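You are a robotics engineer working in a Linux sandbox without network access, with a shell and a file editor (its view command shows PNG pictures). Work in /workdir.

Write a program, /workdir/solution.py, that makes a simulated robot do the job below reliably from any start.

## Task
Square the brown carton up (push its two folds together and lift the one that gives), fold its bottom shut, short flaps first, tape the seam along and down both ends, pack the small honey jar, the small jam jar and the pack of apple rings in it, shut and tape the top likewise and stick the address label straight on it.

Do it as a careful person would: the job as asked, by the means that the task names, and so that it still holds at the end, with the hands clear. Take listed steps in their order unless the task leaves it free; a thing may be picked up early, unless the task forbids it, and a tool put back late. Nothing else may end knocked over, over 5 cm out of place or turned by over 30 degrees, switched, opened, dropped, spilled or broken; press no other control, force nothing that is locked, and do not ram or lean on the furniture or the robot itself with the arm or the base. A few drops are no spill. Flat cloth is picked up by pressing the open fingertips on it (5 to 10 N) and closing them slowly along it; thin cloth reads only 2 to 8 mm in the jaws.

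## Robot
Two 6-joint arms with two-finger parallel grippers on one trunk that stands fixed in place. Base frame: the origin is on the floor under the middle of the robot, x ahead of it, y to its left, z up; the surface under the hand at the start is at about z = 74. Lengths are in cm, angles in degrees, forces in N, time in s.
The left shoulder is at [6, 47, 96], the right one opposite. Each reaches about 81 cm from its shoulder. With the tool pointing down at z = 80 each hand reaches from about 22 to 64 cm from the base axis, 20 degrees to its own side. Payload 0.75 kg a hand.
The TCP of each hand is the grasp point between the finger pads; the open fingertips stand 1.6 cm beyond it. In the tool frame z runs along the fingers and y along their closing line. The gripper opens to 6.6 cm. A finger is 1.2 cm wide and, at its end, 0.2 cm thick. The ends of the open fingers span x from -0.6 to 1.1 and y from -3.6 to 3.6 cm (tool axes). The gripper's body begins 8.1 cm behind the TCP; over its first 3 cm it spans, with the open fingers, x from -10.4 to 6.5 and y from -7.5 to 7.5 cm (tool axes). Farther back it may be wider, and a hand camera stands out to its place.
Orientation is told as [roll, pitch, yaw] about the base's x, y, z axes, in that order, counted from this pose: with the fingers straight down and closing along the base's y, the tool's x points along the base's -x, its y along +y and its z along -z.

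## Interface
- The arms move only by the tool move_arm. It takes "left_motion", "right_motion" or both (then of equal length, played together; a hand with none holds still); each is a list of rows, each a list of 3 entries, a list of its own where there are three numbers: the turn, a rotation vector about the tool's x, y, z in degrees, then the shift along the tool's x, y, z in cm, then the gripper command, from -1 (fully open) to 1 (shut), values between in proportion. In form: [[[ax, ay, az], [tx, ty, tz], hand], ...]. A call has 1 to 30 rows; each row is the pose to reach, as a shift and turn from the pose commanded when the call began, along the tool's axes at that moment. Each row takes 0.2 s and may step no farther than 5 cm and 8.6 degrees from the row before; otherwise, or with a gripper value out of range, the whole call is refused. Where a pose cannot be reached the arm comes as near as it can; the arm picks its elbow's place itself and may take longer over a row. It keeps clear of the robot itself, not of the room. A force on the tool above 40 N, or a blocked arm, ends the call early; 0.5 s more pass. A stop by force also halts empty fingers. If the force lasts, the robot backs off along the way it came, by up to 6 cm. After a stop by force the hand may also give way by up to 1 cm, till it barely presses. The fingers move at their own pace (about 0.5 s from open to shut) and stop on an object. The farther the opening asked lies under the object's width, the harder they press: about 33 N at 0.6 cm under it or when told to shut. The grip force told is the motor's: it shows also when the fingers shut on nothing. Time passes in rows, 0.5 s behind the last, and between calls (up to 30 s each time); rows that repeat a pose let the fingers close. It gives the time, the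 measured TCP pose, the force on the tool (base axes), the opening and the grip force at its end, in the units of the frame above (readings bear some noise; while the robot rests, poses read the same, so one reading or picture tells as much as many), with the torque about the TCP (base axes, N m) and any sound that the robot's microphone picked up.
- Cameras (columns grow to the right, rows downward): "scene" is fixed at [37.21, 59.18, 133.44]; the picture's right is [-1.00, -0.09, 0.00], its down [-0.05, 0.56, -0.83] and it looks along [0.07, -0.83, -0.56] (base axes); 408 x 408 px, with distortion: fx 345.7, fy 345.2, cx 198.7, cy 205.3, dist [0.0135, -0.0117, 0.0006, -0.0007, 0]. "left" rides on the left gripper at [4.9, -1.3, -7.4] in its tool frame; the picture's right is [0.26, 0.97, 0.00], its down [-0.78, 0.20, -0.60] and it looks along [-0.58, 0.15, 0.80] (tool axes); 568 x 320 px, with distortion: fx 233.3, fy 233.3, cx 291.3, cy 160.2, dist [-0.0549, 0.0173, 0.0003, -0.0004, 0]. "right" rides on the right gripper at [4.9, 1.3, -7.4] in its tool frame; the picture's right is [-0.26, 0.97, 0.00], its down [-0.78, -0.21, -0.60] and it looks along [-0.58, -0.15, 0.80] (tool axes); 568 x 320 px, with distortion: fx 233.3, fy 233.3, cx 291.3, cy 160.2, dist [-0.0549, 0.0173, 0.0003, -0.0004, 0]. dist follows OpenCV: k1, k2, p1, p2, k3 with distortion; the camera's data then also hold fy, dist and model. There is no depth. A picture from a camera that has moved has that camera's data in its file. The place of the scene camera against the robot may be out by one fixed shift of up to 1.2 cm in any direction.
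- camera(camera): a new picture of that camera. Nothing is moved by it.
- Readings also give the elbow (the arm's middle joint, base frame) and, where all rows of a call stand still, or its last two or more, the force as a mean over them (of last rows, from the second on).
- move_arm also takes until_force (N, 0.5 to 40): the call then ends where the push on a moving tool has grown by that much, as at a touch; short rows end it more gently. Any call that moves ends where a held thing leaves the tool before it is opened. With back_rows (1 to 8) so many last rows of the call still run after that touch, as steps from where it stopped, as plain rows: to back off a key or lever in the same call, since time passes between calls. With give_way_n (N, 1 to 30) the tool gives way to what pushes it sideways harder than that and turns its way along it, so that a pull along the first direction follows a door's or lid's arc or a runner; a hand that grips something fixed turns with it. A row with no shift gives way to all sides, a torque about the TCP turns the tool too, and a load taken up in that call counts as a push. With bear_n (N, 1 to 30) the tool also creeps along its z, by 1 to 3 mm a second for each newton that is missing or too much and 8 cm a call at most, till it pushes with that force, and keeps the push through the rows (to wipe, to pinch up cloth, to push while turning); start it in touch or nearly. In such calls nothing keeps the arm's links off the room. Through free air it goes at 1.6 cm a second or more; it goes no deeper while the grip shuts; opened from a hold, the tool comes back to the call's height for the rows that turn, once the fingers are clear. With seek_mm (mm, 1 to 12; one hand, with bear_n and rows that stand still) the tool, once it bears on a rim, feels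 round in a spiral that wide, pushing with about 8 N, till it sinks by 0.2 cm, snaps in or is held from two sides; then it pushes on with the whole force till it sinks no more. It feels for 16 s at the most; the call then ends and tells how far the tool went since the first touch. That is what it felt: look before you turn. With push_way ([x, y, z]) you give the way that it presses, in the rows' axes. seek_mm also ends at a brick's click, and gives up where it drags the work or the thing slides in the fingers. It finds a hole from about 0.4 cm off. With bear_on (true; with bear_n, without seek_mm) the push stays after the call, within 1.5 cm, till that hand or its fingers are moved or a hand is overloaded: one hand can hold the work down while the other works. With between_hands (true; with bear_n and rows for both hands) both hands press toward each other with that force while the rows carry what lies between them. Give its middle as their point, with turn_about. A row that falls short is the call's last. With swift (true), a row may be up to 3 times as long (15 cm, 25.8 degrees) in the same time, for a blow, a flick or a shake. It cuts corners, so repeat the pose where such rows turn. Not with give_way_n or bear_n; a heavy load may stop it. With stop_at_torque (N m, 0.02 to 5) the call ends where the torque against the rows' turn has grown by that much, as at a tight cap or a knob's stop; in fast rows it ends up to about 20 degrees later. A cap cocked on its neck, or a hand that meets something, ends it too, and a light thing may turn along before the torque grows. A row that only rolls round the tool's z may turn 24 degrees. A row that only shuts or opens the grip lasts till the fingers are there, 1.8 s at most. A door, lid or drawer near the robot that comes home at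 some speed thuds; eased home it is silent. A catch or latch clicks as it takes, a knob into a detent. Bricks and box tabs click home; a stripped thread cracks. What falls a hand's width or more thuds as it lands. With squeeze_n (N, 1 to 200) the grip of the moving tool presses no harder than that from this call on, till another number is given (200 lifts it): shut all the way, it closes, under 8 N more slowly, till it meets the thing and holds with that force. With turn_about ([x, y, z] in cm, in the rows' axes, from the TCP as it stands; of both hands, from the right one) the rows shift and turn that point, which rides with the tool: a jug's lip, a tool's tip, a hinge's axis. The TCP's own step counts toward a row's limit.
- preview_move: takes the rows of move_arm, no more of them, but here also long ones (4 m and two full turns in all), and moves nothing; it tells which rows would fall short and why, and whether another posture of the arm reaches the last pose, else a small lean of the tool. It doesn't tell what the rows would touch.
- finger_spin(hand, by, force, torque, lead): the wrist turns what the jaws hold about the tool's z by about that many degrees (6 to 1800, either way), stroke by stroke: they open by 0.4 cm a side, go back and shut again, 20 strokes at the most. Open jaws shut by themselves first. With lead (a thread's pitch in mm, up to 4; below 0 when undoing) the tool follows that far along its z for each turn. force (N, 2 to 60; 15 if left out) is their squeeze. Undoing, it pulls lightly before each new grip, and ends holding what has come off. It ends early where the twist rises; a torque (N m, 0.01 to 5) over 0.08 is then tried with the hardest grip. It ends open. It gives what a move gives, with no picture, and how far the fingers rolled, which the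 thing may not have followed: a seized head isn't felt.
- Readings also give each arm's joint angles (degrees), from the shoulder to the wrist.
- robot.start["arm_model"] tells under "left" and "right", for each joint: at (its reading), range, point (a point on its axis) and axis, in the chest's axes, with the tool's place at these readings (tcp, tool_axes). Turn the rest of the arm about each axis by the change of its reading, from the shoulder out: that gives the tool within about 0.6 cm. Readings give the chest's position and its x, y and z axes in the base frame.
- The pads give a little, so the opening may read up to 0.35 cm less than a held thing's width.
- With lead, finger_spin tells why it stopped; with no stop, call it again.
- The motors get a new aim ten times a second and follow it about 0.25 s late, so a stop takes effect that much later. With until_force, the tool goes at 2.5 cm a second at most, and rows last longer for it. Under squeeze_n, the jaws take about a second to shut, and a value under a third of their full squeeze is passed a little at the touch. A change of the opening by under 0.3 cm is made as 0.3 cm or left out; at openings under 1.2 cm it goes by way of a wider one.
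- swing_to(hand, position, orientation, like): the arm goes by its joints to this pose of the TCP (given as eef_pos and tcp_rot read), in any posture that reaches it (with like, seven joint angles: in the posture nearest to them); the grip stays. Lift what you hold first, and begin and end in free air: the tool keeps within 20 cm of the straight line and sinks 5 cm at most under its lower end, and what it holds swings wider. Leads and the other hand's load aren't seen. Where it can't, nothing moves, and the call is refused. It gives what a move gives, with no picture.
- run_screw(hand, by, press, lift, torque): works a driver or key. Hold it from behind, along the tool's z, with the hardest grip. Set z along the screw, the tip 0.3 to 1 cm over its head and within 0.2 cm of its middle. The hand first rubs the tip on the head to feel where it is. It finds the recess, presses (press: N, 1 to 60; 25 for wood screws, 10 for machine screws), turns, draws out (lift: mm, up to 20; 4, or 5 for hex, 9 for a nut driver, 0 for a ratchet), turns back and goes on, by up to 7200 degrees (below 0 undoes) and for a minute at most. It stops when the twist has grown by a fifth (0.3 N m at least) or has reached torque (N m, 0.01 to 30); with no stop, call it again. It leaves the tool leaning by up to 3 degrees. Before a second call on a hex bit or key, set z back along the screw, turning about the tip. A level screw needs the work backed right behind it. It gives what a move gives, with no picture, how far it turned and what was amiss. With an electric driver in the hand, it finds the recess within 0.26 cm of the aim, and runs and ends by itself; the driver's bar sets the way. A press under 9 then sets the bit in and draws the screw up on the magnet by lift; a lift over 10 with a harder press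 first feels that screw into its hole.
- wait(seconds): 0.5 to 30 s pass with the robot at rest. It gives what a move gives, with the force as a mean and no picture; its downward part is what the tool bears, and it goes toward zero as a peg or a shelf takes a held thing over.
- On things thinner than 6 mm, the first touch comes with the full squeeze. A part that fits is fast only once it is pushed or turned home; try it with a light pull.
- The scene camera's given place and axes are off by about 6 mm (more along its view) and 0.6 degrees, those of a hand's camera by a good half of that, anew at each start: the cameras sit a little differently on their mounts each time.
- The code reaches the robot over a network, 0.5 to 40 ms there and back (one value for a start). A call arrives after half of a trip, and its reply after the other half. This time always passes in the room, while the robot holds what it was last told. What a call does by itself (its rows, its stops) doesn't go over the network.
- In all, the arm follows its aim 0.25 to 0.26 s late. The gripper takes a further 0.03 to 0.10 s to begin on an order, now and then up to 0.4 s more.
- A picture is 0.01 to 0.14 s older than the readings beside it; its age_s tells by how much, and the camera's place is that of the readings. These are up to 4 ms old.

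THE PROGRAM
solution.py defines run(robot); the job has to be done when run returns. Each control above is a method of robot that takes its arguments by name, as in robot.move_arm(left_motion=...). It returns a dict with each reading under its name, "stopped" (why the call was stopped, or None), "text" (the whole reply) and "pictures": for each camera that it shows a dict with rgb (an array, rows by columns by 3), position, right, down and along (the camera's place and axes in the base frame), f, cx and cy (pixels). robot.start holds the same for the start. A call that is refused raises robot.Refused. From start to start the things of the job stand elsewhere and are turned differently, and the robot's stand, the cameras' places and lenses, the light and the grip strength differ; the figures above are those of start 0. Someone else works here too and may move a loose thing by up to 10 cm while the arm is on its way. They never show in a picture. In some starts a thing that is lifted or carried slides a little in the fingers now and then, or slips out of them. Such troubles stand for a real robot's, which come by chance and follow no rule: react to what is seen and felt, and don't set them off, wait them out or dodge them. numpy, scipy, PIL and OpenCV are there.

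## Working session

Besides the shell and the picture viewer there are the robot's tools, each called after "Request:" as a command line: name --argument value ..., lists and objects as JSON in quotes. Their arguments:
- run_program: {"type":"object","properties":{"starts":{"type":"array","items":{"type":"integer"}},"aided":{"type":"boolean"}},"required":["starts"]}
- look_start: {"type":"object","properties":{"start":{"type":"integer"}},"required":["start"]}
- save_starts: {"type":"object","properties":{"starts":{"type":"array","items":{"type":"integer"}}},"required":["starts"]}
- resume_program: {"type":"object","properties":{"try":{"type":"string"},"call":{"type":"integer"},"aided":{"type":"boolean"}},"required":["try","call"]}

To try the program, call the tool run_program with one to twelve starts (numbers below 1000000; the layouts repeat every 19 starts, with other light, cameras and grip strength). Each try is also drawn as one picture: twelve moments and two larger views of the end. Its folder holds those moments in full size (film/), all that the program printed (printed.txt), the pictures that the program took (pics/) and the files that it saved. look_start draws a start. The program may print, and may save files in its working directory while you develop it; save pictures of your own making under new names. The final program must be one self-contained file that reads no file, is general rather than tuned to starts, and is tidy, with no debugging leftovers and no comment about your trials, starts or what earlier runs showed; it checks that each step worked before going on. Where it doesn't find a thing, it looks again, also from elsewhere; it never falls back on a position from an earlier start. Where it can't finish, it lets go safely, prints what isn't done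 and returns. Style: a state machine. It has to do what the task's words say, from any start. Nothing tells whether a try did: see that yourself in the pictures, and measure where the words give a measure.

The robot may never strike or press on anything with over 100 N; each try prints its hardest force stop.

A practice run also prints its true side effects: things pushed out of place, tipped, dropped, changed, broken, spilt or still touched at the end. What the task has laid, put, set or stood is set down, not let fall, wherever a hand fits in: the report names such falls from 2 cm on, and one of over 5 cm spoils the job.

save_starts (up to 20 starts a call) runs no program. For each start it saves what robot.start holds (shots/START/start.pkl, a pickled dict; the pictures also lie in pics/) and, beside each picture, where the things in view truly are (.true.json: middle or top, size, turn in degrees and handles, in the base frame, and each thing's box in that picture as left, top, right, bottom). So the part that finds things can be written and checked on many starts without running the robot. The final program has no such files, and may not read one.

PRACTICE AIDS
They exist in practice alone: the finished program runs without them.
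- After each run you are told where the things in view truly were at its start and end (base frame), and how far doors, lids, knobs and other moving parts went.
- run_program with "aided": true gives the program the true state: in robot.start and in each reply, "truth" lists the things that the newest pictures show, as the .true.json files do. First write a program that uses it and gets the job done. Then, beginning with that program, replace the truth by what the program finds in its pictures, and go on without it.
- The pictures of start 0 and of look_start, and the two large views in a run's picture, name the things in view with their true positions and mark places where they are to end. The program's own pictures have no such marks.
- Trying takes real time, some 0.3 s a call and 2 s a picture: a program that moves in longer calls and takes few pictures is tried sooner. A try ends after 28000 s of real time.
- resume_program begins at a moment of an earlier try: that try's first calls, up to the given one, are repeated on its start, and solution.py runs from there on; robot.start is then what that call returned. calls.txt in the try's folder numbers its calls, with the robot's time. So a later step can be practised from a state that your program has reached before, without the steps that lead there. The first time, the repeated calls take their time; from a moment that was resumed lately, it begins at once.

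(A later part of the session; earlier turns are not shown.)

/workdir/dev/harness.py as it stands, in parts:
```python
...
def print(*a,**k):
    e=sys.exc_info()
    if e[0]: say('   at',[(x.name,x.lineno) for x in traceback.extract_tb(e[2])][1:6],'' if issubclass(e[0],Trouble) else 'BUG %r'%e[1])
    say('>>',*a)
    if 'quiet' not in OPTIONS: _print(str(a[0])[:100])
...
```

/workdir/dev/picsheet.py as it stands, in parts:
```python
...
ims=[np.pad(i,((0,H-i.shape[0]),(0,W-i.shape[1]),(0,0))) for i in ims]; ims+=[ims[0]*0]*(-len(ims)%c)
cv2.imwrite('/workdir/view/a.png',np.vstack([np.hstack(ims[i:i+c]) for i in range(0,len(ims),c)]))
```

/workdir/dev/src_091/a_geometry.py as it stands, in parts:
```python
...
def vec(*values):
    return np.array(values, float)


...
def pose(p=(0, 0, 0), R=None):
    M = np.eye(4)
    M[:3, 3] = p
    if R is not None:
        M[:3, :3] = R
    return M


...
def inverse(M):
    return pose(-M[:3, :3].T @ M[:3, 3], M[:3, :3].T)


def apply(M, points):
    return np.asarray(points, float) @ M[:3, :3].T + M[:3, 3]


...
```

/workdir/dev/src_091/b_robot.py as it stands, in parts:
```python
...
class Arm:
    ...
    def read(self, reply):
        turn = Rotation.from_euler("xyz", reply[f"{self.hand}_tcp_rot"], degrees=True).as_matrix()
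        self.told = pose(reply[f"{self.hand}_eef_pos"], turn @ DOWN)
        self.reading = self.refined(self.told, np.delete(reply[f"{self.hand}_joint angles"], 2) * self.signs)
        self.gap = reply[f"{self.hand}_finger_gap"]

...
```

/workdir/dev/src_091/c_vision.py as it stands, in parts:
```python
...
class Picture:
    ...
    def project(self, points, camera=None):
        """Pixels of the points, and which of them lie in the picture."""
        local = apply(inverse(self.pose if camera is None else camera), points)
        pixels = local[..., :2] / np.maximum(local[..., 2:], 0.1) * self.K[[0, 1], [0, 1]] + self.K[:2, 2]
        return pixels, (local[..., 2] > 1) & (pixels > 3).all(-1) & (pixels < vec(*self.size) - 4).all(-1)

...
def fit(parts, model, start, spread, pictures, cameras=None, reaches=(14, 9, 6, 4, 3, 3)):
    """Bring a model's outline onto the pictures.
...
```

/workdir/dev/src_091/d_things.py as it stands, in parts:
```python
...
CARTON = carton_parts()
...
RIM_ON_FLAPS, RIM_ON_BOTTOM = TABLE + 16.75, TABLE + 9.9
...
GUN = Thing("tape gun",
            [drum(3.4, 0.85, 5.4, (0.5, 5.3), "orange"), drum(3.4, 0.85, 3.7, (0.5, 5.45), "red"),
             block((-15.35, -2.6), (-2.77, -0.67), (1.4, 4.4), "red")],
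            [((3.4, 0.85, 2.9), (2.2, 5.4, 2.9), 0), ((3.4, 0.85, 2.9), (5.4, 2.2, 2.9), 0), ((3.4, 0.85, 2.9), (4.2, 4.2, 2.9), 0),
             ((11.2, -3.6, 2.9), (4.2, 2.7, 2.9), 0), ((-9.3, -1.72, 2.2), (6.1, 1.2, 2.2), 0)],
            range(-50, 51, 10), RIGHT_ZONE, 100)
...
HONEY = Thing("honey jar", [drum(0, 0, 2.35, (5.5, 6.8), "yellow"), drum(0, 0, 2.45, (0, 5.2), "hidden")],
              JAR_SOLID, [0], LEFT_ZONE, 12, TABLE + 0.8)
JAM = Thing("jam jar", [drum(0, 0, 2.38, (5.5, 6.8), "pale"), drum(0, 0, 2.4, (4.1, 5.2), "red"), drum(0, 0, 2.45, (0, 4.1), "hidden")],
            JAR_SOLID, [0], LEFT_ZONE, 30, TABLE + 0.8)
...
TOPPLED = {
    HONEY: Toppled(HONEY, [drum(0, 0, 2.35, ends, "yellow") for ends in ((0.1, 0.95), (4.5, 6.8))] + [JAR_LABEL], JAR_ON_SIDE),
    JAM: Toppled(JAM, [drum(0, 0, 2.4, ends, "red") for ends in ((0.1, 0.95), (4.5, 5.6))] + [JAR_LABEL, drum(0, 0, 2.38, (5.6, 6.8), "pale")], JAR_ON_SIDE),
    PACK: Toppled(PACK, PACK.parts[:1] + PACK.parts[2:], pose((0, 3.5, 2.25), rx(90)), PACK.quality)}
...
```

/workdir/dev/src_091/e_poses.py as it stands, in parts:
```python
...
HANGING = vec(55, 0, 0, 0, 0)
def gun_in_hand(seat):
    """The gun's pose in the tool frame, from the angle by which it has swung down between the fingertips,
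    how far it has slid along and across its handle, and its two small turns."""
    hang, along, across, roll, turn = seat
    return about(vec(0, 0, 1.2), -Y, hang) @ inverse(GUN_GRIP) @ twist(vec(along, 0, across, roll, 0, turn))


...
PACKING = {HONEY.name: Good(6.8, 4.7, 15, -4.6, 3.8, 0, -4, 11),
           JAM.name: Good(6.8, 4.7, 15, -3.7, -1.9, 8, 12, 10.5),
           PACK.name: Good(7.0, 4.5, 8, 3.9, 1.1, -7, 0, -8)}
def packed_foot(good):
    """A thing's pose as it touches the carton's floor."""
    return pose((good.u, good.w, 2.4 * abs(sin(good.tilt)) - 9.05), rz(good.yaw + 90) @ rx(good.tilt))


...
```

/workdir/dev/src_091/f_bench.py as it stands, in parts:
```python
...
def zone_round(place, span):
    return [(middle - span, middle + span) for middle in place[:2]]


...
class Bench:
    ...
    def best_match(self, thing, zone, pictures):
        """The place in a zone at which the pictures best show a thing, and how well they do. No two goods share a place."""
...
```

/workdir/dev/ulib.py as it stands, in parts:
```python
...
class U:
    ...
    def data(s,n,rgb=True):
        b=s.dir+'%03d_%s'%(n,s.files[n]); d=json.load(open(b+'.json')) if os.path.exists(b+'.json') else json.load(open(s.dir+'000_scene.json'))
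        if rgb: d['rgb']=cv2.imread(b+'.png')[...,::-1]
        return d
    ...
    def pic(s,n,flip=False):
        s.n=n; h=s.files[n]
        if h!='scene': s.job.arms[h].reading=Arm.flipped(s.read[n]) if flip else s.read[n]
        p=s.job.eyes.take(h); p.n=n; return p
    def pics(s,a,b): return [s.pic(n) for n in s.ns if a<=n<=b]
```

```bash
cd /workdir; grep -n "def take_gun" -A175 dev/src/g_job.py | cut -d- -f2- | sed -n 1,185p
```

```text
442:    def take_gun(self):
        """Lift the gun; it swings down between the fingertips until its handle rests against the hand."""
        M = self.grip_gun()
        ahead = M[:3, 0]
        top = shifted(M, 25 * Z + 6 * ahead)
        self.rig.go("right", [shifted(M, 13 * Z + 4 * ahead), top], 3 * Z, step=1)
        self.rig.go("right", about(top[:3, 3], np.cross(Z, ahead), -25) @ top)
        self.rig.go("right", hold=6, squeeze_n=200)
        self.gun_held = gun_in_hand(HANGING)
        self.rig.glide("right", self.frame @ gun_at(17, 8, 0) @ inverse(self.gun_held))
        self.check_grip("right")
        return "tape"

    def see_gun(self):
        """Renew how the gun sits in the hand."""
        pictures, M = [self.eyes.take("scene"), self.eyes.take("right")], self.arms["right"].tool
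        seat, _, support = fit(GUN.parts, lambda seat: [M @ gun_in_hand(seat) @ pose(-2.9 * Z)] * len(GUN.parts), HANGING,
                               (8, 1.5, 0.3, 1, 1.5), pictures, reaches=(40, 25, 16, 10, 8, 6))
        if not supported(support[-1:]):
            raise Trouble("the tape gun does not hang as it should")
        self.gun_held = gun_in_hand(seat)

    def roll(self, stages, step=0.5, shift=(0, 0), **options):
        """Take the gun through some stages of its stroke, shifted along u and z."""
        F, poses, loads = self.frame, [], []
        for u, z, tilt, along, up in stages:
            G = F @ gun_at(u + shift[0], z + shift[1], tilt)
            M, push = G @ inverse(self.gun_held), F[:3, :3] @ (along, 0, up)
            torque = np.cross(apply(G, NOSE) - M[:3, 3], push) + np.cross(apply(G, 2 * X) - M[:3, 3], 3 * Z)
            poses.append(M)
            loads.append(np.r_[push + 3 * Z, torque / 100])
        self.rig.go("right", poses, loads, step=step, turn=4, **options)

    def roller(self):
        return apply(inverse(self.frame) @ self.arms["right"].tool @ self.gun_held, NOSE)

    def climb_far_wall(self):
        """Feel for the far wall, roll up it until the roller gives way over its edge, and feel for the top. Returns how both lie shifted."""
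        self.roll(ON_WALL[:1], 0.4)
        shift = (0, 0)
        for _ in range(2):
            self.roll(ON_WALL[1:], 0.4, shift, hold=3)
            wall = self.roller()[0]
            shift = (np.clip(wall - 11.4, -1, 0.5), 0)
        if self.arms["right"].gap > 2.55:
            raise Trouble("the tape gun has twisted between the fingers")
        self.roll(UP_WALL, 0.5, shift)
        for z in (1.3, 2, 2.7):
            self.roll([(11.3, z, -65, -5, 4)], 0.5, shift)
            if self.roller()[0] < wall - 0.65:
                break
        self.roll(ONTO_TOP[:1], 0.5, shift)
        for _ in range(2):
            self.roll(ONTO_TOP[1:], 0.5, shift, hold=2)
            shift = (shift[0], np.clip(self.roller()[2] - 1.1, -1.4, 0))
        return shift

    def descend_near_wall(self):
        """Roll over the near edge and down the wall. A roller that stays behind on the edge is taken over it again, lower."""
        for lower in (0, 0.7, 1.4):
            self.roll(OVER_EDGE, 0.3, (-lower / 2, -lower))
            inward = np.clip(self.roller()[0] + 11.4, 0, 0.7)
            self.roll(DOWN_WALL[:2], 0.3, (inward, -lower))
            if self.roller()[2] < -1.4 - lower:
                break
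        self.roll(DOWN_WALL[2:], 0.3, (inward, 0))

    def tape(self):
        """Run the tape up the far end, along the seam and down the near end, and cut it."""
        F = self.frame
        self.roll(TO_WALL[:1], 1.5)
        self.see_gun()
        self.roll(TO_WALL, 1.5)
        self.rig.heard.clear()
        shift = self.climb_far_wall()
        self.roll(ALONG_TOP[:2], 0.5, shift)
        if "rip" not in self.rig.heard:
            raise Trouble("no tape is heard to unwind")
        self.strips, self.fresh_tape = self.strips + 1, True
        self.rig.go("left", shifted(self.arms["left"].goal, 4 * Z), 0, step=1)
        self.rig.go("left", [F @ side_hold(4), F @ side_hold(1.2)], jaws=0)
        self.rig.go("left", F @ side_hold(0.6), -16 * Z, step=0.5)
        self.roll(ALONG_TOP[2:], 0.5, (0, shift[1] / 2))
        self.descend_near_wall()
        self.roll(CUT)
        self.roll(AWAY, 1.5)
        return "return_gun"

    def laying_way(self, place):
        """The way on which the gun's nose is set down and the gun is laid at a place. One that hangs freely is swung forward for that."""
        G = planar(*place)
        M = G @ inverse(planar(*self.places[GUN.name])) @ self.holds["right"].pose
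        ahead, length = M[:3, 0] * np.sign(M[:3, 0] @ G[:3, 0]), 15.3 - apply(inverse(G), M[:3, 3])[0]
        return [shifted(about(apply(M, TIP * Z), np.cross(ahead, Z), self.gun_fallen * angle / 2) @ M,
                        ahead * (length - length * cos(angle) + 2.9 * sin(angle)) + Z * (length * sin(angle) + 2.9 * cos(angle) - 2.9))
                for angle in range(72 if self.gun_fallen else 56, -1, -8)]

    def lay_gun_down(self):
        """Lay the gun back where it lay at first, or as near to that as the carton leaves room."""
        solids = self.carton_solids() + self.counter()

        def cost(place):
            off = np.linalg.norm(place - self.gun_home)
            return off / 10 + (off > 3.5) + 9 * any(np.linalg.norm(place - other) < 6 for other in self.barred)

        def rooms(place):
            yield clearance(apply(planar(*place) @ pose(2.9 * Z), GUN_POINTS), solids)
            yield clearance(np.vstack([apply(M, hand_points(4.6)) for M in self.laying_way(place)]), solids)

        place, _ = best_of(self.gun_home + np.pad(grid([-6, -3, -1.5, 0, 1.5], np.arange(-21, 1, 1.5), [0]), ((0, 0), (0, 1))), cost, rooms, 1.2)
        way = self.laying_way(place)
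        self.rig.glide("right", shifted(way[0], 6 * Z), force=3 * Z)
        self.barred.append(place)
        self.rig.go("right", way, [0.4 * rest * Z for rest in range(len(way))][::-1], step=1)
        self.places[GUN.name], self.barred = place, []
        self.release("right", 4.6)
        self.rig.go("right", backed(way[-1], 10))

    def return_gun(self):
        """Take both hands off the carton and put the gun back."""
        F, M, (u, w, z) = self.frame, self.arms["right"].tool, self.roller()
        beside = abs(u) < 20 and abs(w) < 10 and not self.gun_fallen
        if beside and z < 6:
            away = max(14 - abs(u), 0) * np.sign(u) * F[:3, 0] * (z < 0.5)
            self.rig.go("right", [shifted(M, away), shifted(M, away + (7 - z) * Z)], 3 * Z, step=1.5)
        self.withdraw("left")
        self.park("left")
        if beside:
            self.roll([(max(u, -10), 10, 0, 0, 0), (18, 10, 0, 0, 0)], 2.5)
        self.lay_gun_down()
        self.park("right")
        return "assess"

    def best_handle_grip(self, place):
        """Where along its handle, and with what lean, the fallen gun is best taken at a place; and the room for that and for its way home."""
        G, solids = self.gun_kind.model(place)[0], self.around(GUN)

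        def rooms(option):
            yield clearance(np.linspace((*place[:2], 80), (*self.gun_home[:2], 80)), solids) - 2.5
            M = handle_grip(G, *option)
            yield self.room("right", [M, backed(M, 6)], solids + self.gun_kind.solids(place)[:-1], 4.6)

        return best_of(itertools.product((-9, -10.5, -12, -13.5), range(-45, 46, 15)),
                       lambda option: abs(option[0] + 10.5) / 10 + abs(option[1]) / 60, rooms, 2.5)

    def fetch_gun(self):
        """Lift the fallen gun by the end of its handle. It then hangs straight down, and can be laid back right side up."""
        gun = self.gun_kind = self.find_fallen(FALLEN_GUNS, "right")
        place = self.places[GUN.name]
        if gun in GUNS_ON_EDGE:
            return "topple_gun"
        if gun is GUN_ON_PLATE and np.all(abs(wrap(place - self.gun_home)[:3]) < (3, 3, 15)):
            self.gun_fallen = False
            self.park("right")
            return "assess"
        G, ((along, lean), room) = gun.model(place)[0], self.best_handle_grip(place)
        if room < -0.3:
            return "drag_gun"
        M, above = handle_grip(G, along, lean), shifted(handle_grip(G, along, 0), -along * G[:3, 0] + (16 - along) * Z)
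        top, _ = best_of([shifted(above, share * vec(*(self.gun_home - place)[:2], 0)) for share in np.linspace(0, 1, 9)],
                         lambda top: distance(top, above)[0] / 20, lambda top: [self.room("right", [top], self.around(GUN), 2.3)], 2)
        self.travel("right", [backed(M, 10), M, top])
        M = self.close_look(gun, "right") @ M
        self.rig.go("right", [backed(M, 6), M], jaws=4.6, step=1.5)
        self.grip("right", GUN.name, 15, 1.7, 2.9)
        self.holds["right"] = self.holds["right"]._replace(pose=handle_grip(planar(*self.places[GUN.name]), along, 0))
        self.rig.go("right", [shifted(M, 6 * Z), top], 3 * Z, step=1)
        return "return_gun"

    def drag_gun(self):
        """Press the fingertips on the fallen gun's roll and slide it to where its handle is free."""
        place, solids = self.places[GUN.name], self.around(GUN)
        G, below = self.gun_kind.model(place)[0], [TABLE_TOP, self.gun_kind.solids(place)[-1]]
        hub, outline = vec(*apply(G, (3.4, 0.85, 2.9))[:2], TABLE + 5.4), apply(G, np.vstack([GUN_POINTS, NOSE]) + 2.9 * Z)
        ahead, now = unit((hub - self.arms["right"].shoulder) * (1, 1, 0)), min(clearance(outline, solids), 1)
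        options = [tip(hub + 0.6 * sin(lean) * Z, leaning(lean, rz(turn) @ ahead, rz(turn) @ ahead * side))
```

View /workdir/runs/091_start459/film.png

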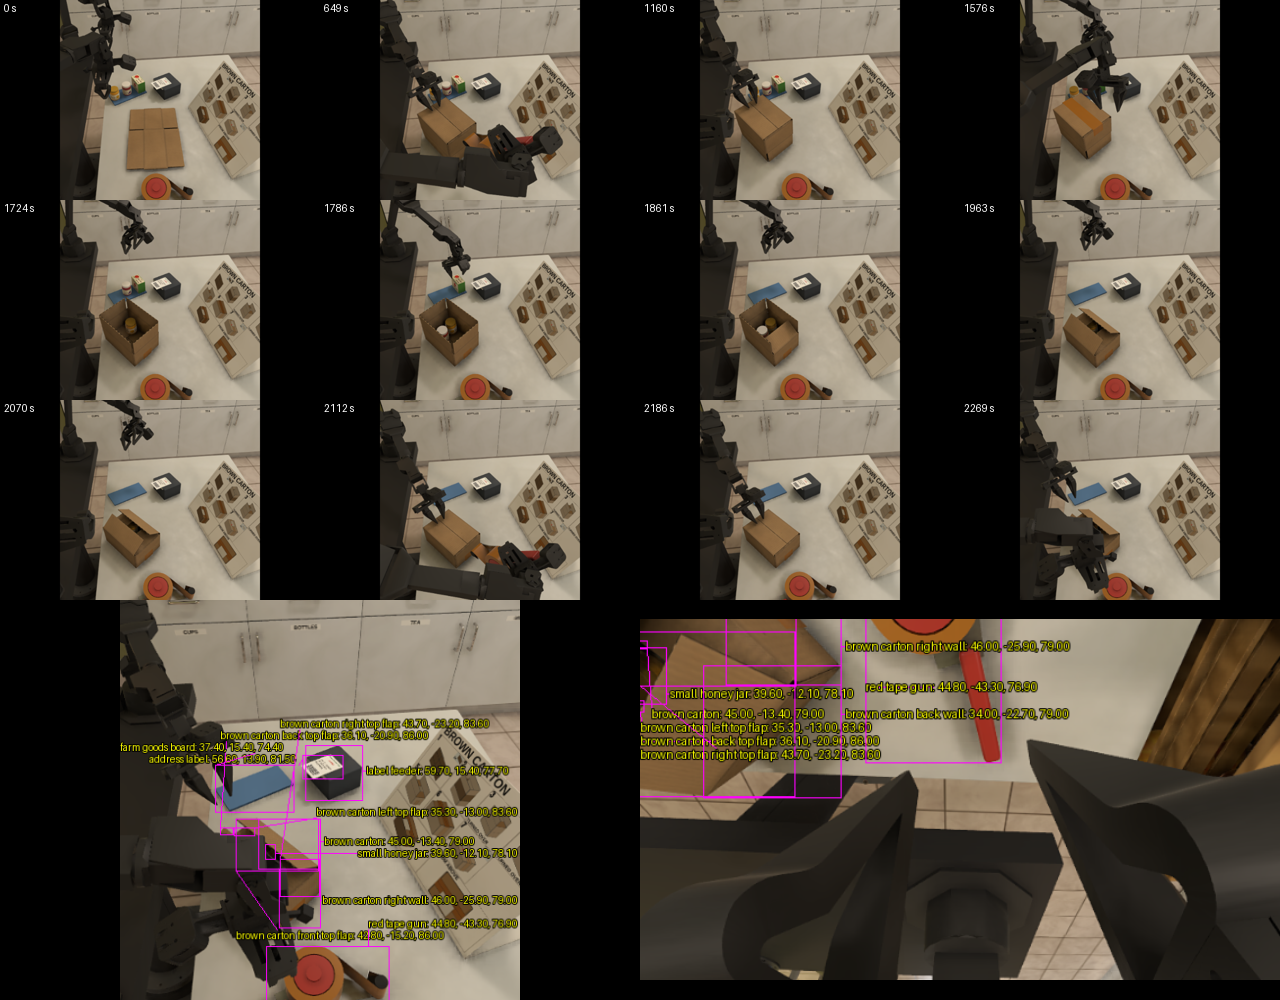

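View /workdir/runs/091_start458/film.png

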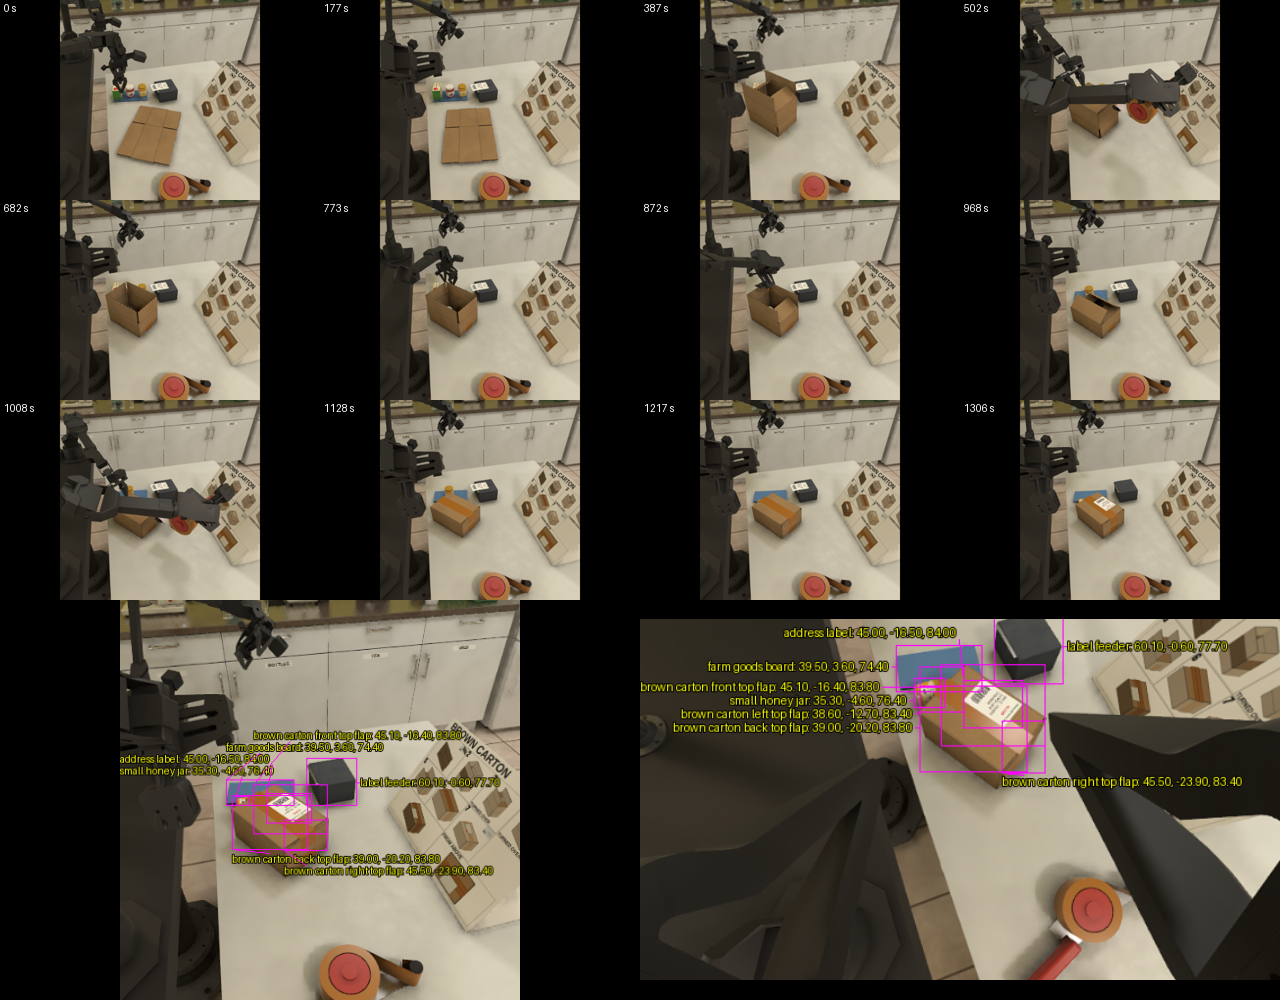

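```bash
cd /workdir && cat > /tmp/d458.py <<'E'
exec(open('/workdir/dev/ulib.py').read())
u=U('091_start458'); job=u.job
seq=[(n,u.files[n]) for n in u.ns]
k=[i for i in range(30,len(seq)-4) if all(e=='right' for _,e in seq[i:i+4])]
print([(seq[i][0]) for i in k]); print(seq[k[-1]-12:k[-1]+14])
E
python3 /tmp/d458.py & python3 - <<'E'
for s in (459,456):
    L=[l.split() for l in open('/workdir/runs/091_start%d/calls.txt'%s) if l[0].isdigit()]
    out=[];prev=0
    for l in L:
        t=float(l[1]); out.append((int(l[0]),l[3][0],t-prev)); prev=t
    for i in range(1,len(out)-20):
        if [o[1] for o in out[i-5:i+5]]==list('mmmmmcwcmm') or [o[1] for o in out[i-5:i+4]]==list('mmmmmccmm'):
            if i>280: print(s,out[i][0],' '.join('%s%s'%(k,'%.1f'%d if k=='m' else '') for n,k,d in out[i-8:i+22]))
E
sed -n 130,150p dev/src/e_poses.py; grep -n "def gun_at" -B14 -A16 dev/src/e_poses.py; grep -n "def grip_gun" -A14 dev/src/g_job.py; wait
```

```text
459 298 m2.0 m1.9 m6.0 m1.5 m2.0 m6.5 m3.1 m2.8 c w c m2.8 m1.4 m1.9 m1.5 m2.2 m1.3 m4.0 m3.5 m1.1 m6.2 m3.3 m4.4 s s m1.0 m3.5 m6.6 m3.1 m6.1
459 352 m1.9 m2.0 m5.9 m1.6 m1.9 m6.6 m2.7 m2.8 c w c m2.8 m1.3 m2.0 m1.5 m2.2 m1.3 m4.0 m3.5 m1.2 m6.1 m3.4 m4.3 s s m1.0 m3.5 m6.6 m3.1 m6.0
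459 406 m2.2 m2.0 m5.9 m1.6 m1.9 m6.6 m2.7 m2.7 c w c m2.9 m1.4 m1.9 m1.6 m2.1 m1.4 m4.0 m3.5 m1.2 m6.1 m3.4 m4.3 s s m0.9 m3.5 m6.6 m1.6 s
459 659 m2.0 m2.0 m5.9 m1.6 m1.9 m6.6 m2.3 m2.7 c w c m2.6 m1.4 m1.9 m1.6 m2.1 m1.3 m4.0 m3.5 m1.2 m5.9 m3.4 m4.3 s s m0.9 m3.4 m6.5 m3.1 m6.0
459 713 m2.0 m2.1 m6.0 m1.5 m1.9 m6.6 m2.7 m2.8 c w c m2.8 m1.3 m2.0 m1.5 m2.2 m1.3 m3.9 m3.6 m1.1 m6.0 m3.3 m4.4 s s m1.0 m3.3 m6.6 m2.7 m6.0
459 767 m2.0 m1.9 m6.0 m1.5 m1.9 m6.6 m2.7 m2.8 c w c m2.4 m1.3 m2.0 m1.5 m2.2 m1.3 m4.0 m3.5 m1.1 m6.0 m2.5 m2.6 m2.1 m6.6 m4.1 m6.7 m4.5 m4.4 m1.6
459 1211 m2.0 m2.0 m5.9 m1.7 m2.0 m6.5 m3.4 m2.7 c w c m2.8 m1.3 m2.0 m1.5 m2.1 m1.4 m3.9 m3.6 m1.1 m6.0 m3.3 m4.3 s s m0.9 m3.6 m6.7 m3.5 m6.0
459 1265 m2.0 m1.9 m6.0 m1.5 m2.0 m6.5 m3.3 m2.7 c w c m2.8 m1.3 m2.0 m1.3 m2.2 m1.3 m4.0 m3.5 m1.1 m6.2 m2.3 m4.4 s s m0.9 m2.6 m6.5 m3.6 m5.9
456 318 m1.9 m2.0 m5.9 m1.5 m2.0 m6.5 m3.1 m2.8 c w c m2.4 m1.3 m2.0 m1.3 m1.9 m1.3 m4.0 m3.3 m1.1 m6.0 m2.5 m2.6 m2.2 m6.5 m3.9 m6.6 m4.3 m4.3 m1.5
456 651 m2.0 m1.9 m6.0 m1.5 m1.9 m6.6 m3.1 m2.7 c w c m2.4 m1.6 m1.9 m1.3 m1.9 m1.3 m4.0 m3.3 m1.1 m6.0 m2.5 m2.6 m2.1 m6.5 m4.1 m6.5 m4.3 m4.4 m1.5
# The stages of a stroke with the tape gun: the roller's u and z, the gun's tilt, and the push along u and z.
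TO_WALL = [(15, 3, -40, 0, 0), (13, -2.1, -62, 0, 0)]
ON_WALL = [(11.5, -2.1, -62, 0, 0), (11.5, -2.1, -62, -6, 0)]
UP_WALL = [(11.5, -1.5, -68, -5, 4), (11.5, 0.5, -68, -5, 4)]
ONTO_TOP = [(10.3, 2.2, -45, -5, 1), (9.7, 1.3, -27, -3, -6)]
ALONG_TOP = [(7, 1.3, -10, -3, -7), (2, 1.3, -10, -3, -9), (-4, 1.3, 0, -2, -8), (-9.3, 1.4, 25, -1, -7)]
OVER_EDGE = [(-10.8, 1.4, 45, 0, -6), (-11.4, 0.4, 60, 5, -5)]
DOWN_WALL = [(-11.5, -0.4, 69, 8, -3), (-11.5, -2, 69, 8, -2), (-11.5, -4.3, 64, 8, -1)]
CUT = [(-10.35 - max(1.15, 2.3 * cos(tilt) - 1.3 * sin(tilt)), -4.6, tilt, 4, -2) for tilt in (55, 45, 35, 25)]
AWAY = [(-15, -5, 20, 0, 0), (-16, 8, 0, 0, 0)]

LABEL_SPOT = pose((0, 3.3, CARD))  # in the label's own frame, x runs from its free end to its far end
LABEL_PINCH = tip(vec(-3.3, 0, 0), aim(X * cos(20) - Z * sin(20), Y))  # one finger over and one under the free end


def label_press(x, height=0.0):
    """The right hand with its fingertips side by side on the label."""
    return tip(vec(x, 0, height + 0.1), leaning(10, -X, X))
82-
83-def gun_in_hand(seat):
84-    """The gun's pose in the tool frame, from the angle by which it has swung down between the fingertips,
85-    how far it has slid along and across its handle, and its two small turns."""
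86-    hang, along, across, roll, turn = seat
87-    return about(vec(0, 0, 1.2), -Y, hang) @ inverse(GUN_GRIP) @ twist(vec(along, 0, across, roll, 0, turn))
88-
89-
90-def handle_grip(G, along, lean):
91-    """A hand on the handle of the gun that lies at G. Its camera is on that side of the handle which has to end up behind."""
92-    ahead = unit(G[:3, 0] * (1, 1, 0))
93-    return tip(apply(G, (along, -1.72, 2.9)) - 0.5 * Z, leaning(lean, ahead, -ahead * G[2, 2]))
94-
95-
96:def gun_at(u, z, tilt):
97-    """The gun with its roller over the seam; with no tilt it hangs straight down."""
98-    R = np.column_stack([-Z, X, -Y]) @ rz(tilt)
99-    return pose(vec(u, 0, z) - R @ NOSE, R)
100-
101-
102-def grasp(top, yaw, lean, depth):
103-    """A hand that takes a thing from above, with its fingertips some way below the thing's top."""
104-    return pose(top, rz(yaw)) @ tip(-depth * Z, ry(lean) @ DOWN)
105-
106-
107-def jar_grip(lean, camera, roll):
108-    """In a jar's own frame, a hand that takes it from the side which is up when it lies; its camera is on one side (1 or -1) of the fingers."""
109-    return pose(4 * Z, rz(roll) @ leaning(lean, X, camera * (X * cos(lean) + Z * sin(lean))))
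110-
111-
112-# For each of the goods: its height, its width in the jaws, the squeeze that it takes, and where it goes in the
425:    def grip_gun(self):
426-        """Grip the lying gun by its handle, close to the roll."""
427-        arm = self.arms["right"]
428-
429-        def grip_pose():
430-            q = arm.solve(planar(*self.places[GUN.name]) @ pose(2.9 * Z) @ GUN_GRIP, None if self.perched("right") else arm.q)
431-            return arm.forward(np.r_[q[:5], np.clip(q[5] - arm.offset[5], -171, 171) + arm.offset[5]])
432-
433-        self.park("right")
434-        M = grip_pose()
435-        self.travel("right", [backed(M, 10), M])
436-        self.close_look(GUN, "right")
437-        M = grip_pose()
438-        self.rig.go("right", [backed(M, 6), M], jaws=4.6, step=1.5)
439-        self.grip("right", GUN.name, 15, 1.7, 2.9)
[570, 574]
[(530, 'left'), (532, 'right'), (536, 'scene'), (538, 'left'), (548, 'scene'), (550, 'left'), (552, 'right'), (556, 'scene'), (558, 'right'), (566, 'scene'), (568, 'left'), (570, 'right'), (574, 'right'), (578, 'right'), (581, 'right'), (584, 'right'), (587, 'scene'), (589, 'left'), (591, 'right'), (596, 'scene'), (598, 'right'), (603, 'scene'), (605, 'left'), (613, 'scene'), (615, 'left'), (617, 'right')]
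```

```bash
cd /workdir && grep -n "^HANGING\|^NOSE\|^GUN_GRIP" dev/src/*.py; grep -n "^def fit" -A48 dev/src/c_vision.py; grep -n "^def " dev/vlib.py; cat > /tmp/d459.py <<'E'
exec(open('/workdir/dev/ulib.py').read())
u=U('091_start459'); job=u.job
seq=[(n,u.files[n]) for n in u.ns]
ims=[]
for c in (298,352,659,767,1211,1265):
    near=[(n,e) for n,e in seq if c-22<n<c+25]
    pairs=[(a[0],b[0]) for a,b in zip(near,near[1:]) if a[1]=='scene' and b[1]=='right']
    n1,n2=pairs[-1]
    P=[u.pic(n1),u.pic(n2)]
    best=None
    M=P[1].pose@inverse(job.eyes.mount['right'])
    M=job.arms['right'].tool
    model=lambda seat:[M@gun_in_hand(seat)@pose(-2.9*Z)]*len(GUN.parts)
    seat,_,sup=fit(GUN.parts,model,HANGING,(8,1.5,0.3,1,1.5),P,reaches=(40,25,16,10,8,6))
    print(c,pairs,seat,sup.tolist(),job.arms['right'].reading.round())
    row=[]
    for p,n in zip(P,(n1,n2)):
        im=np.ascontiguousarray(u.data(n)['rgb'][...,::-1])
        for part,G in zip(GUN.parts,model(seat)):
            px,seen=p.project(apply(G,part.points[::3]))
            for x,y in px[seen].astype(int): im[min(y,im.shape[0]-1),min(x,im.shape[1]-1)]=(0,255,0)
        row.append(im[20:340,130:408] if n==n1 else im)
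    im=np.hstack(row); cv2.putText(im,str(c),(5,20),0,.7,(0,0,255),2); ims.append(im)
cv2.imwrite('/workdir/view/a.png',np.vstack([np.hstack(ims[i:i+2]) for i in range(0,6,2)]))
E
cat > /tmp/d458.py <<'E'
exec(open('/workdir/dev/ulib.py').read())
u=U('091_start458'); job=u.job
job.carton=job.before=np.r_[39,-17,-50,RIM_ON_BOTTOM,90,0,0,0,0]
P=u.pics(566,570)
place,_,sup=fit(CARTON,standing_carton,job.carton,(2,2,8,.3,3,8,8,8,8),P); job.carton=place; print(place)
V=u.pics(574,584)
for packed in (0,1):
  if packed: job.contents=[(packed_foot(PACKING[JAM.name]._replace(tilt=0))@pose(m),vec(*h),r) for m,h,r in JAM.shapes]
  for k in (HONEY,TOPPLED[HONEY]):
    print(packed,k is HONEY,*job.best_match(k,zone_round(job.carton,9),V),'| table',*job.best_match(k,zone_round((40,2),12),V))
ims=[u.data(p.n)['rgb'][...,::-1] for p in V]
cv2.imwrite('/workdir/view/b.png',np.vstack([np.hstack(ims[:2]),np.hstack(ims[2:4])]))
E
python3 /tmp/d459.py & python3 /tmp/d458.py; wait
```

```text
dev/src/e_poses.py:77:NOSE = vec(14.2, -5.1, 0)  # the gun's roller, in the frame of the gun's middle
dev/src/e_poses.py:78:GUN_GRIP = tip(vec(-4.4, -1.72, -0.9), aim(-Z, X))
dev/src/e_poses.py:80:HANGING = vec(55, 0, 0, 0, 0)
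195:def fit(parts, model, start, spread, pictures, cameras=None, reaches=(14, 9, 6, 4, 3, 3)):
196-    """Bring a model's outline onto the pictures.
197-
198-    model(x) gives the parts' poses and cameras(x) those of the pictures; start and spread are the prior
199-    for x. Returns x, its uncertainty and, for each picture, how many of the outline's samples were found
200-    and how many were open to view.
201-    """
202-    x, prior = np.array(start, float), np.diag(1 / np.square(spread))
203-    cameras = cameras or (lambda x: [picture.pose for picture in pictures])
204-
205-    def misses(x, edges):
206-        places, out = np.array(model(x)), []
207-        for picture, camera, e in zip(pictures, cameras(x), edges):
208-            M = places[e["owner"]]
209-            world = np.einsum("nij,nj->ni", M[:, :3, :3], e["local"]) + M[:, :3, 3]
210-            out.append(((picture.project(world, camera)[0] - e["target"]) * e["normals"]).sum(1))
211-        return np.concatenate(out)
212-
213-    def look(reach):
214-        for picture, camera in zip(pictures, cameras(x)):
215-            picture.pose = camera
216-        return [find_edges(picture, parts, model(x), reach) for picture in pictures]
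217-
218-    for reach in reaches:
219-        edges = look(reach)
220-        trust = ramp(np.concatenate([e["clarity"] for e in edges]), 0.25, 0.6)
221-        miss = misses(x, edges)
222-        slopes = np.column_stack([(misses(x + 0.01 * d, edges) - miss) / 0.01 for d in np.eye(len(x))])
223-        step = np.zeros(len(x))
224-        for scale in np.maximum(vec(1, 0.6, 0.35, 0.25) * reach, 0.8):
225-            weight = trust / (1 + ((miss + slopes @ step) / scale) ** 2) ** 2 / max(2.0, reach / 2) ** 2
226-            information = slopes.T @ (slopes * weight[:, None]) + prior
227-            step = -np.linalg.solve(information, slopes.T @ (weight * miss) + prior @ (x - start))
228-        x += step
229-    support = [(e["found"].sum(), e["open_view"].sum()) for e in look(reaches[-1])]
230-    return x, np.sqrt(np.diag(np.linalg.inv(information))), np.array(support)
231-
232-
233-def likeness(picture, parts, places, shifts):
234-    """How well the picture's colours suit a thing, from -1 to 1, for each of some small shifts of it."""
235-    corners = np.vstack([apply(M, part.points) for part, M in zip(parts, places)])
236-    pixels, seen = picture.project(corners)
237-    own = apply(inverse(picture.pose), corners)[:, 2]
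238-    if seen.mean() < 0.2 or own.min() < 3:
239-        return np.zeros(len(shifts))
240-    low, high = pixels.min(0), pixels.max(0)
241-    columns, rows = np.linspace(low - (high - low) * 0.12, high + (high - low) * 0.12, 22).T
242-    rays = picture.rays(grid(columns, rows, [0])[:, :2])
243-    depths = np.array([part.depth(M, picture.pose[:3, 3], rays) for part, M in zip(parts, places)])
6:def loadlog(r): return pickle.load(open(glob.glob('/workdir/runs/%s*/log.pkl'%r)[0],'rb'))
7:def alltruth(log):
14:def draw(p,parts,places,s=2,reach=3):
20:def sheet(ims,c,name='a'):
25:def classes(p):
41:def true_place(th,tr):
44:def load053(st):
49:def snaps(run,state): return [pickle.load(open(f,'rb')) for f in sorted(glob.glob('/workdir/runs/%s*/snap_*_%s.pkl'%(run,state)))]
298 [(306, 308), (312, 314), (316, 318)] [47.27  2.35  0.03 -0.2   1.41] [[26, 70], [1, 44]] [  3.   9. 116.  -3.  56. 166.]
352 [(363, 365), (369, 371), (373, 375)] [48.61  4.29  0.03 -0.08  0.87] [[29, 78], [4, 38]] [  3.   9. 116.  -3.  56. 166.]
659 [(648, 652), (674, 676), (680, 682)] [55.01  0.    0.    0.   -0.03] [[0, 18], [0, 46]] [-24. -24. 104.  49. 102.  83.]
767 [(750, 752), (783, 785), (789, 791)] [55.  0.  0.  0.  0.] [[0, 15], [0, 47]] [-24. -27. 103.  49. 102.  83.]
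1211 [(1228, 1230)] [55.  0.  0.  0.  0.] [[0, 15], [0, 44]] [-24. -27. 103.  50. 102.  83.]
1265 [(1249, 1251), (1282, 1284)] [54.84 -0.   -0.   -0.04  0.47] [[0, 17], [0, 44]] [-24. -26. 103.  50. 102.  83.]
[ 38.93 -17.05 -49.84  83.67  89.57   2.29  -0.72  -0.05  -0.57]
0 True [ 40.41 -17.93  -0.78  74.76] 5.034149488159403 | table [38.92  2.3   0.4  74.8 ] 2.712861744847977
0 False [  41.39  -16.64 -115.7    74.03] 23.817508733610058 | table [37.83  2.79 25.03 74.01] 9.061532524120759
1 True [ 40.41 -17.93  -0.78  74.76] 5.034149488159403 | table [38.92  2.3   0.4  74.8 ] 2.712861744847977
1 False [  41.39  -16.64 -115.7    74.03] 23.817508733610058 | table [37.83  2.79 25.03 74.01] 9.061532524120759
```

```bash
cd /workdir && python3 - <<'E'
s=open('/tmp/d459.py').read()
a=s.index("    near=");b=s.index("    P=[")
s=s[:a]+"    i=CAM.index(c); n1,n2=u.ns[i],u.ns[i+1]; pairs=(n1,u.files[n1],n2,u.files[n2])\n"+s[b:]
s=s.replace("ims=[]","ims=[]; CAM=[int(l.split()[0]) for l in open('/workdir/runs/091_start459/calls.txt') if l[0].isdigit() and 'camera' in l]; print(len(CAM),len(u.ns))")
open('/tmp/d459.py','w').write(s)
E
python3 /tmp/d459.py
```

```text
332 332
298 (328, 'scene', 330, 'right') [62.86 -0.43 -0.18 -0.01 -0.94] [[20, 38], [9, 70]] [-11.  36.  51.  48.  95. -32.]
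352 (384, 'scene', 386, 'right') [61.78  0.14 -0.52  0.35  3.06] [[8, 40], [30, 71]] [-11.  30.  61.  48.  92. -34.]
659 (695, 'scene', 697, 'right') [56.87  0.62 -0.14  0.14  2.68] [[13, 31], [13, 49]] [ -9.  25.  69.  48.  88. -36.]
767 (804, 'scene', 806, 'right') [58.87  0.71 -0.28 -0.    2.87] [[11, 23], [18, 51]] [ -7.  22.  73.  48.  86. -36.]
1211 (1249, 'scene', 1251, 'right') [54.19  0.07 -0.16  0.23  2.02] [[15, 47], [16, 66]] [-10.  36.  63.  48.  88. -42.]
1265 (1303, 'scene', 1305, 'right') [54.18  0.18 -0.05 -0.11  2.48] [[13, 51], [18, 64]] [-10.  36.  63.  48.  87. -42.]
```

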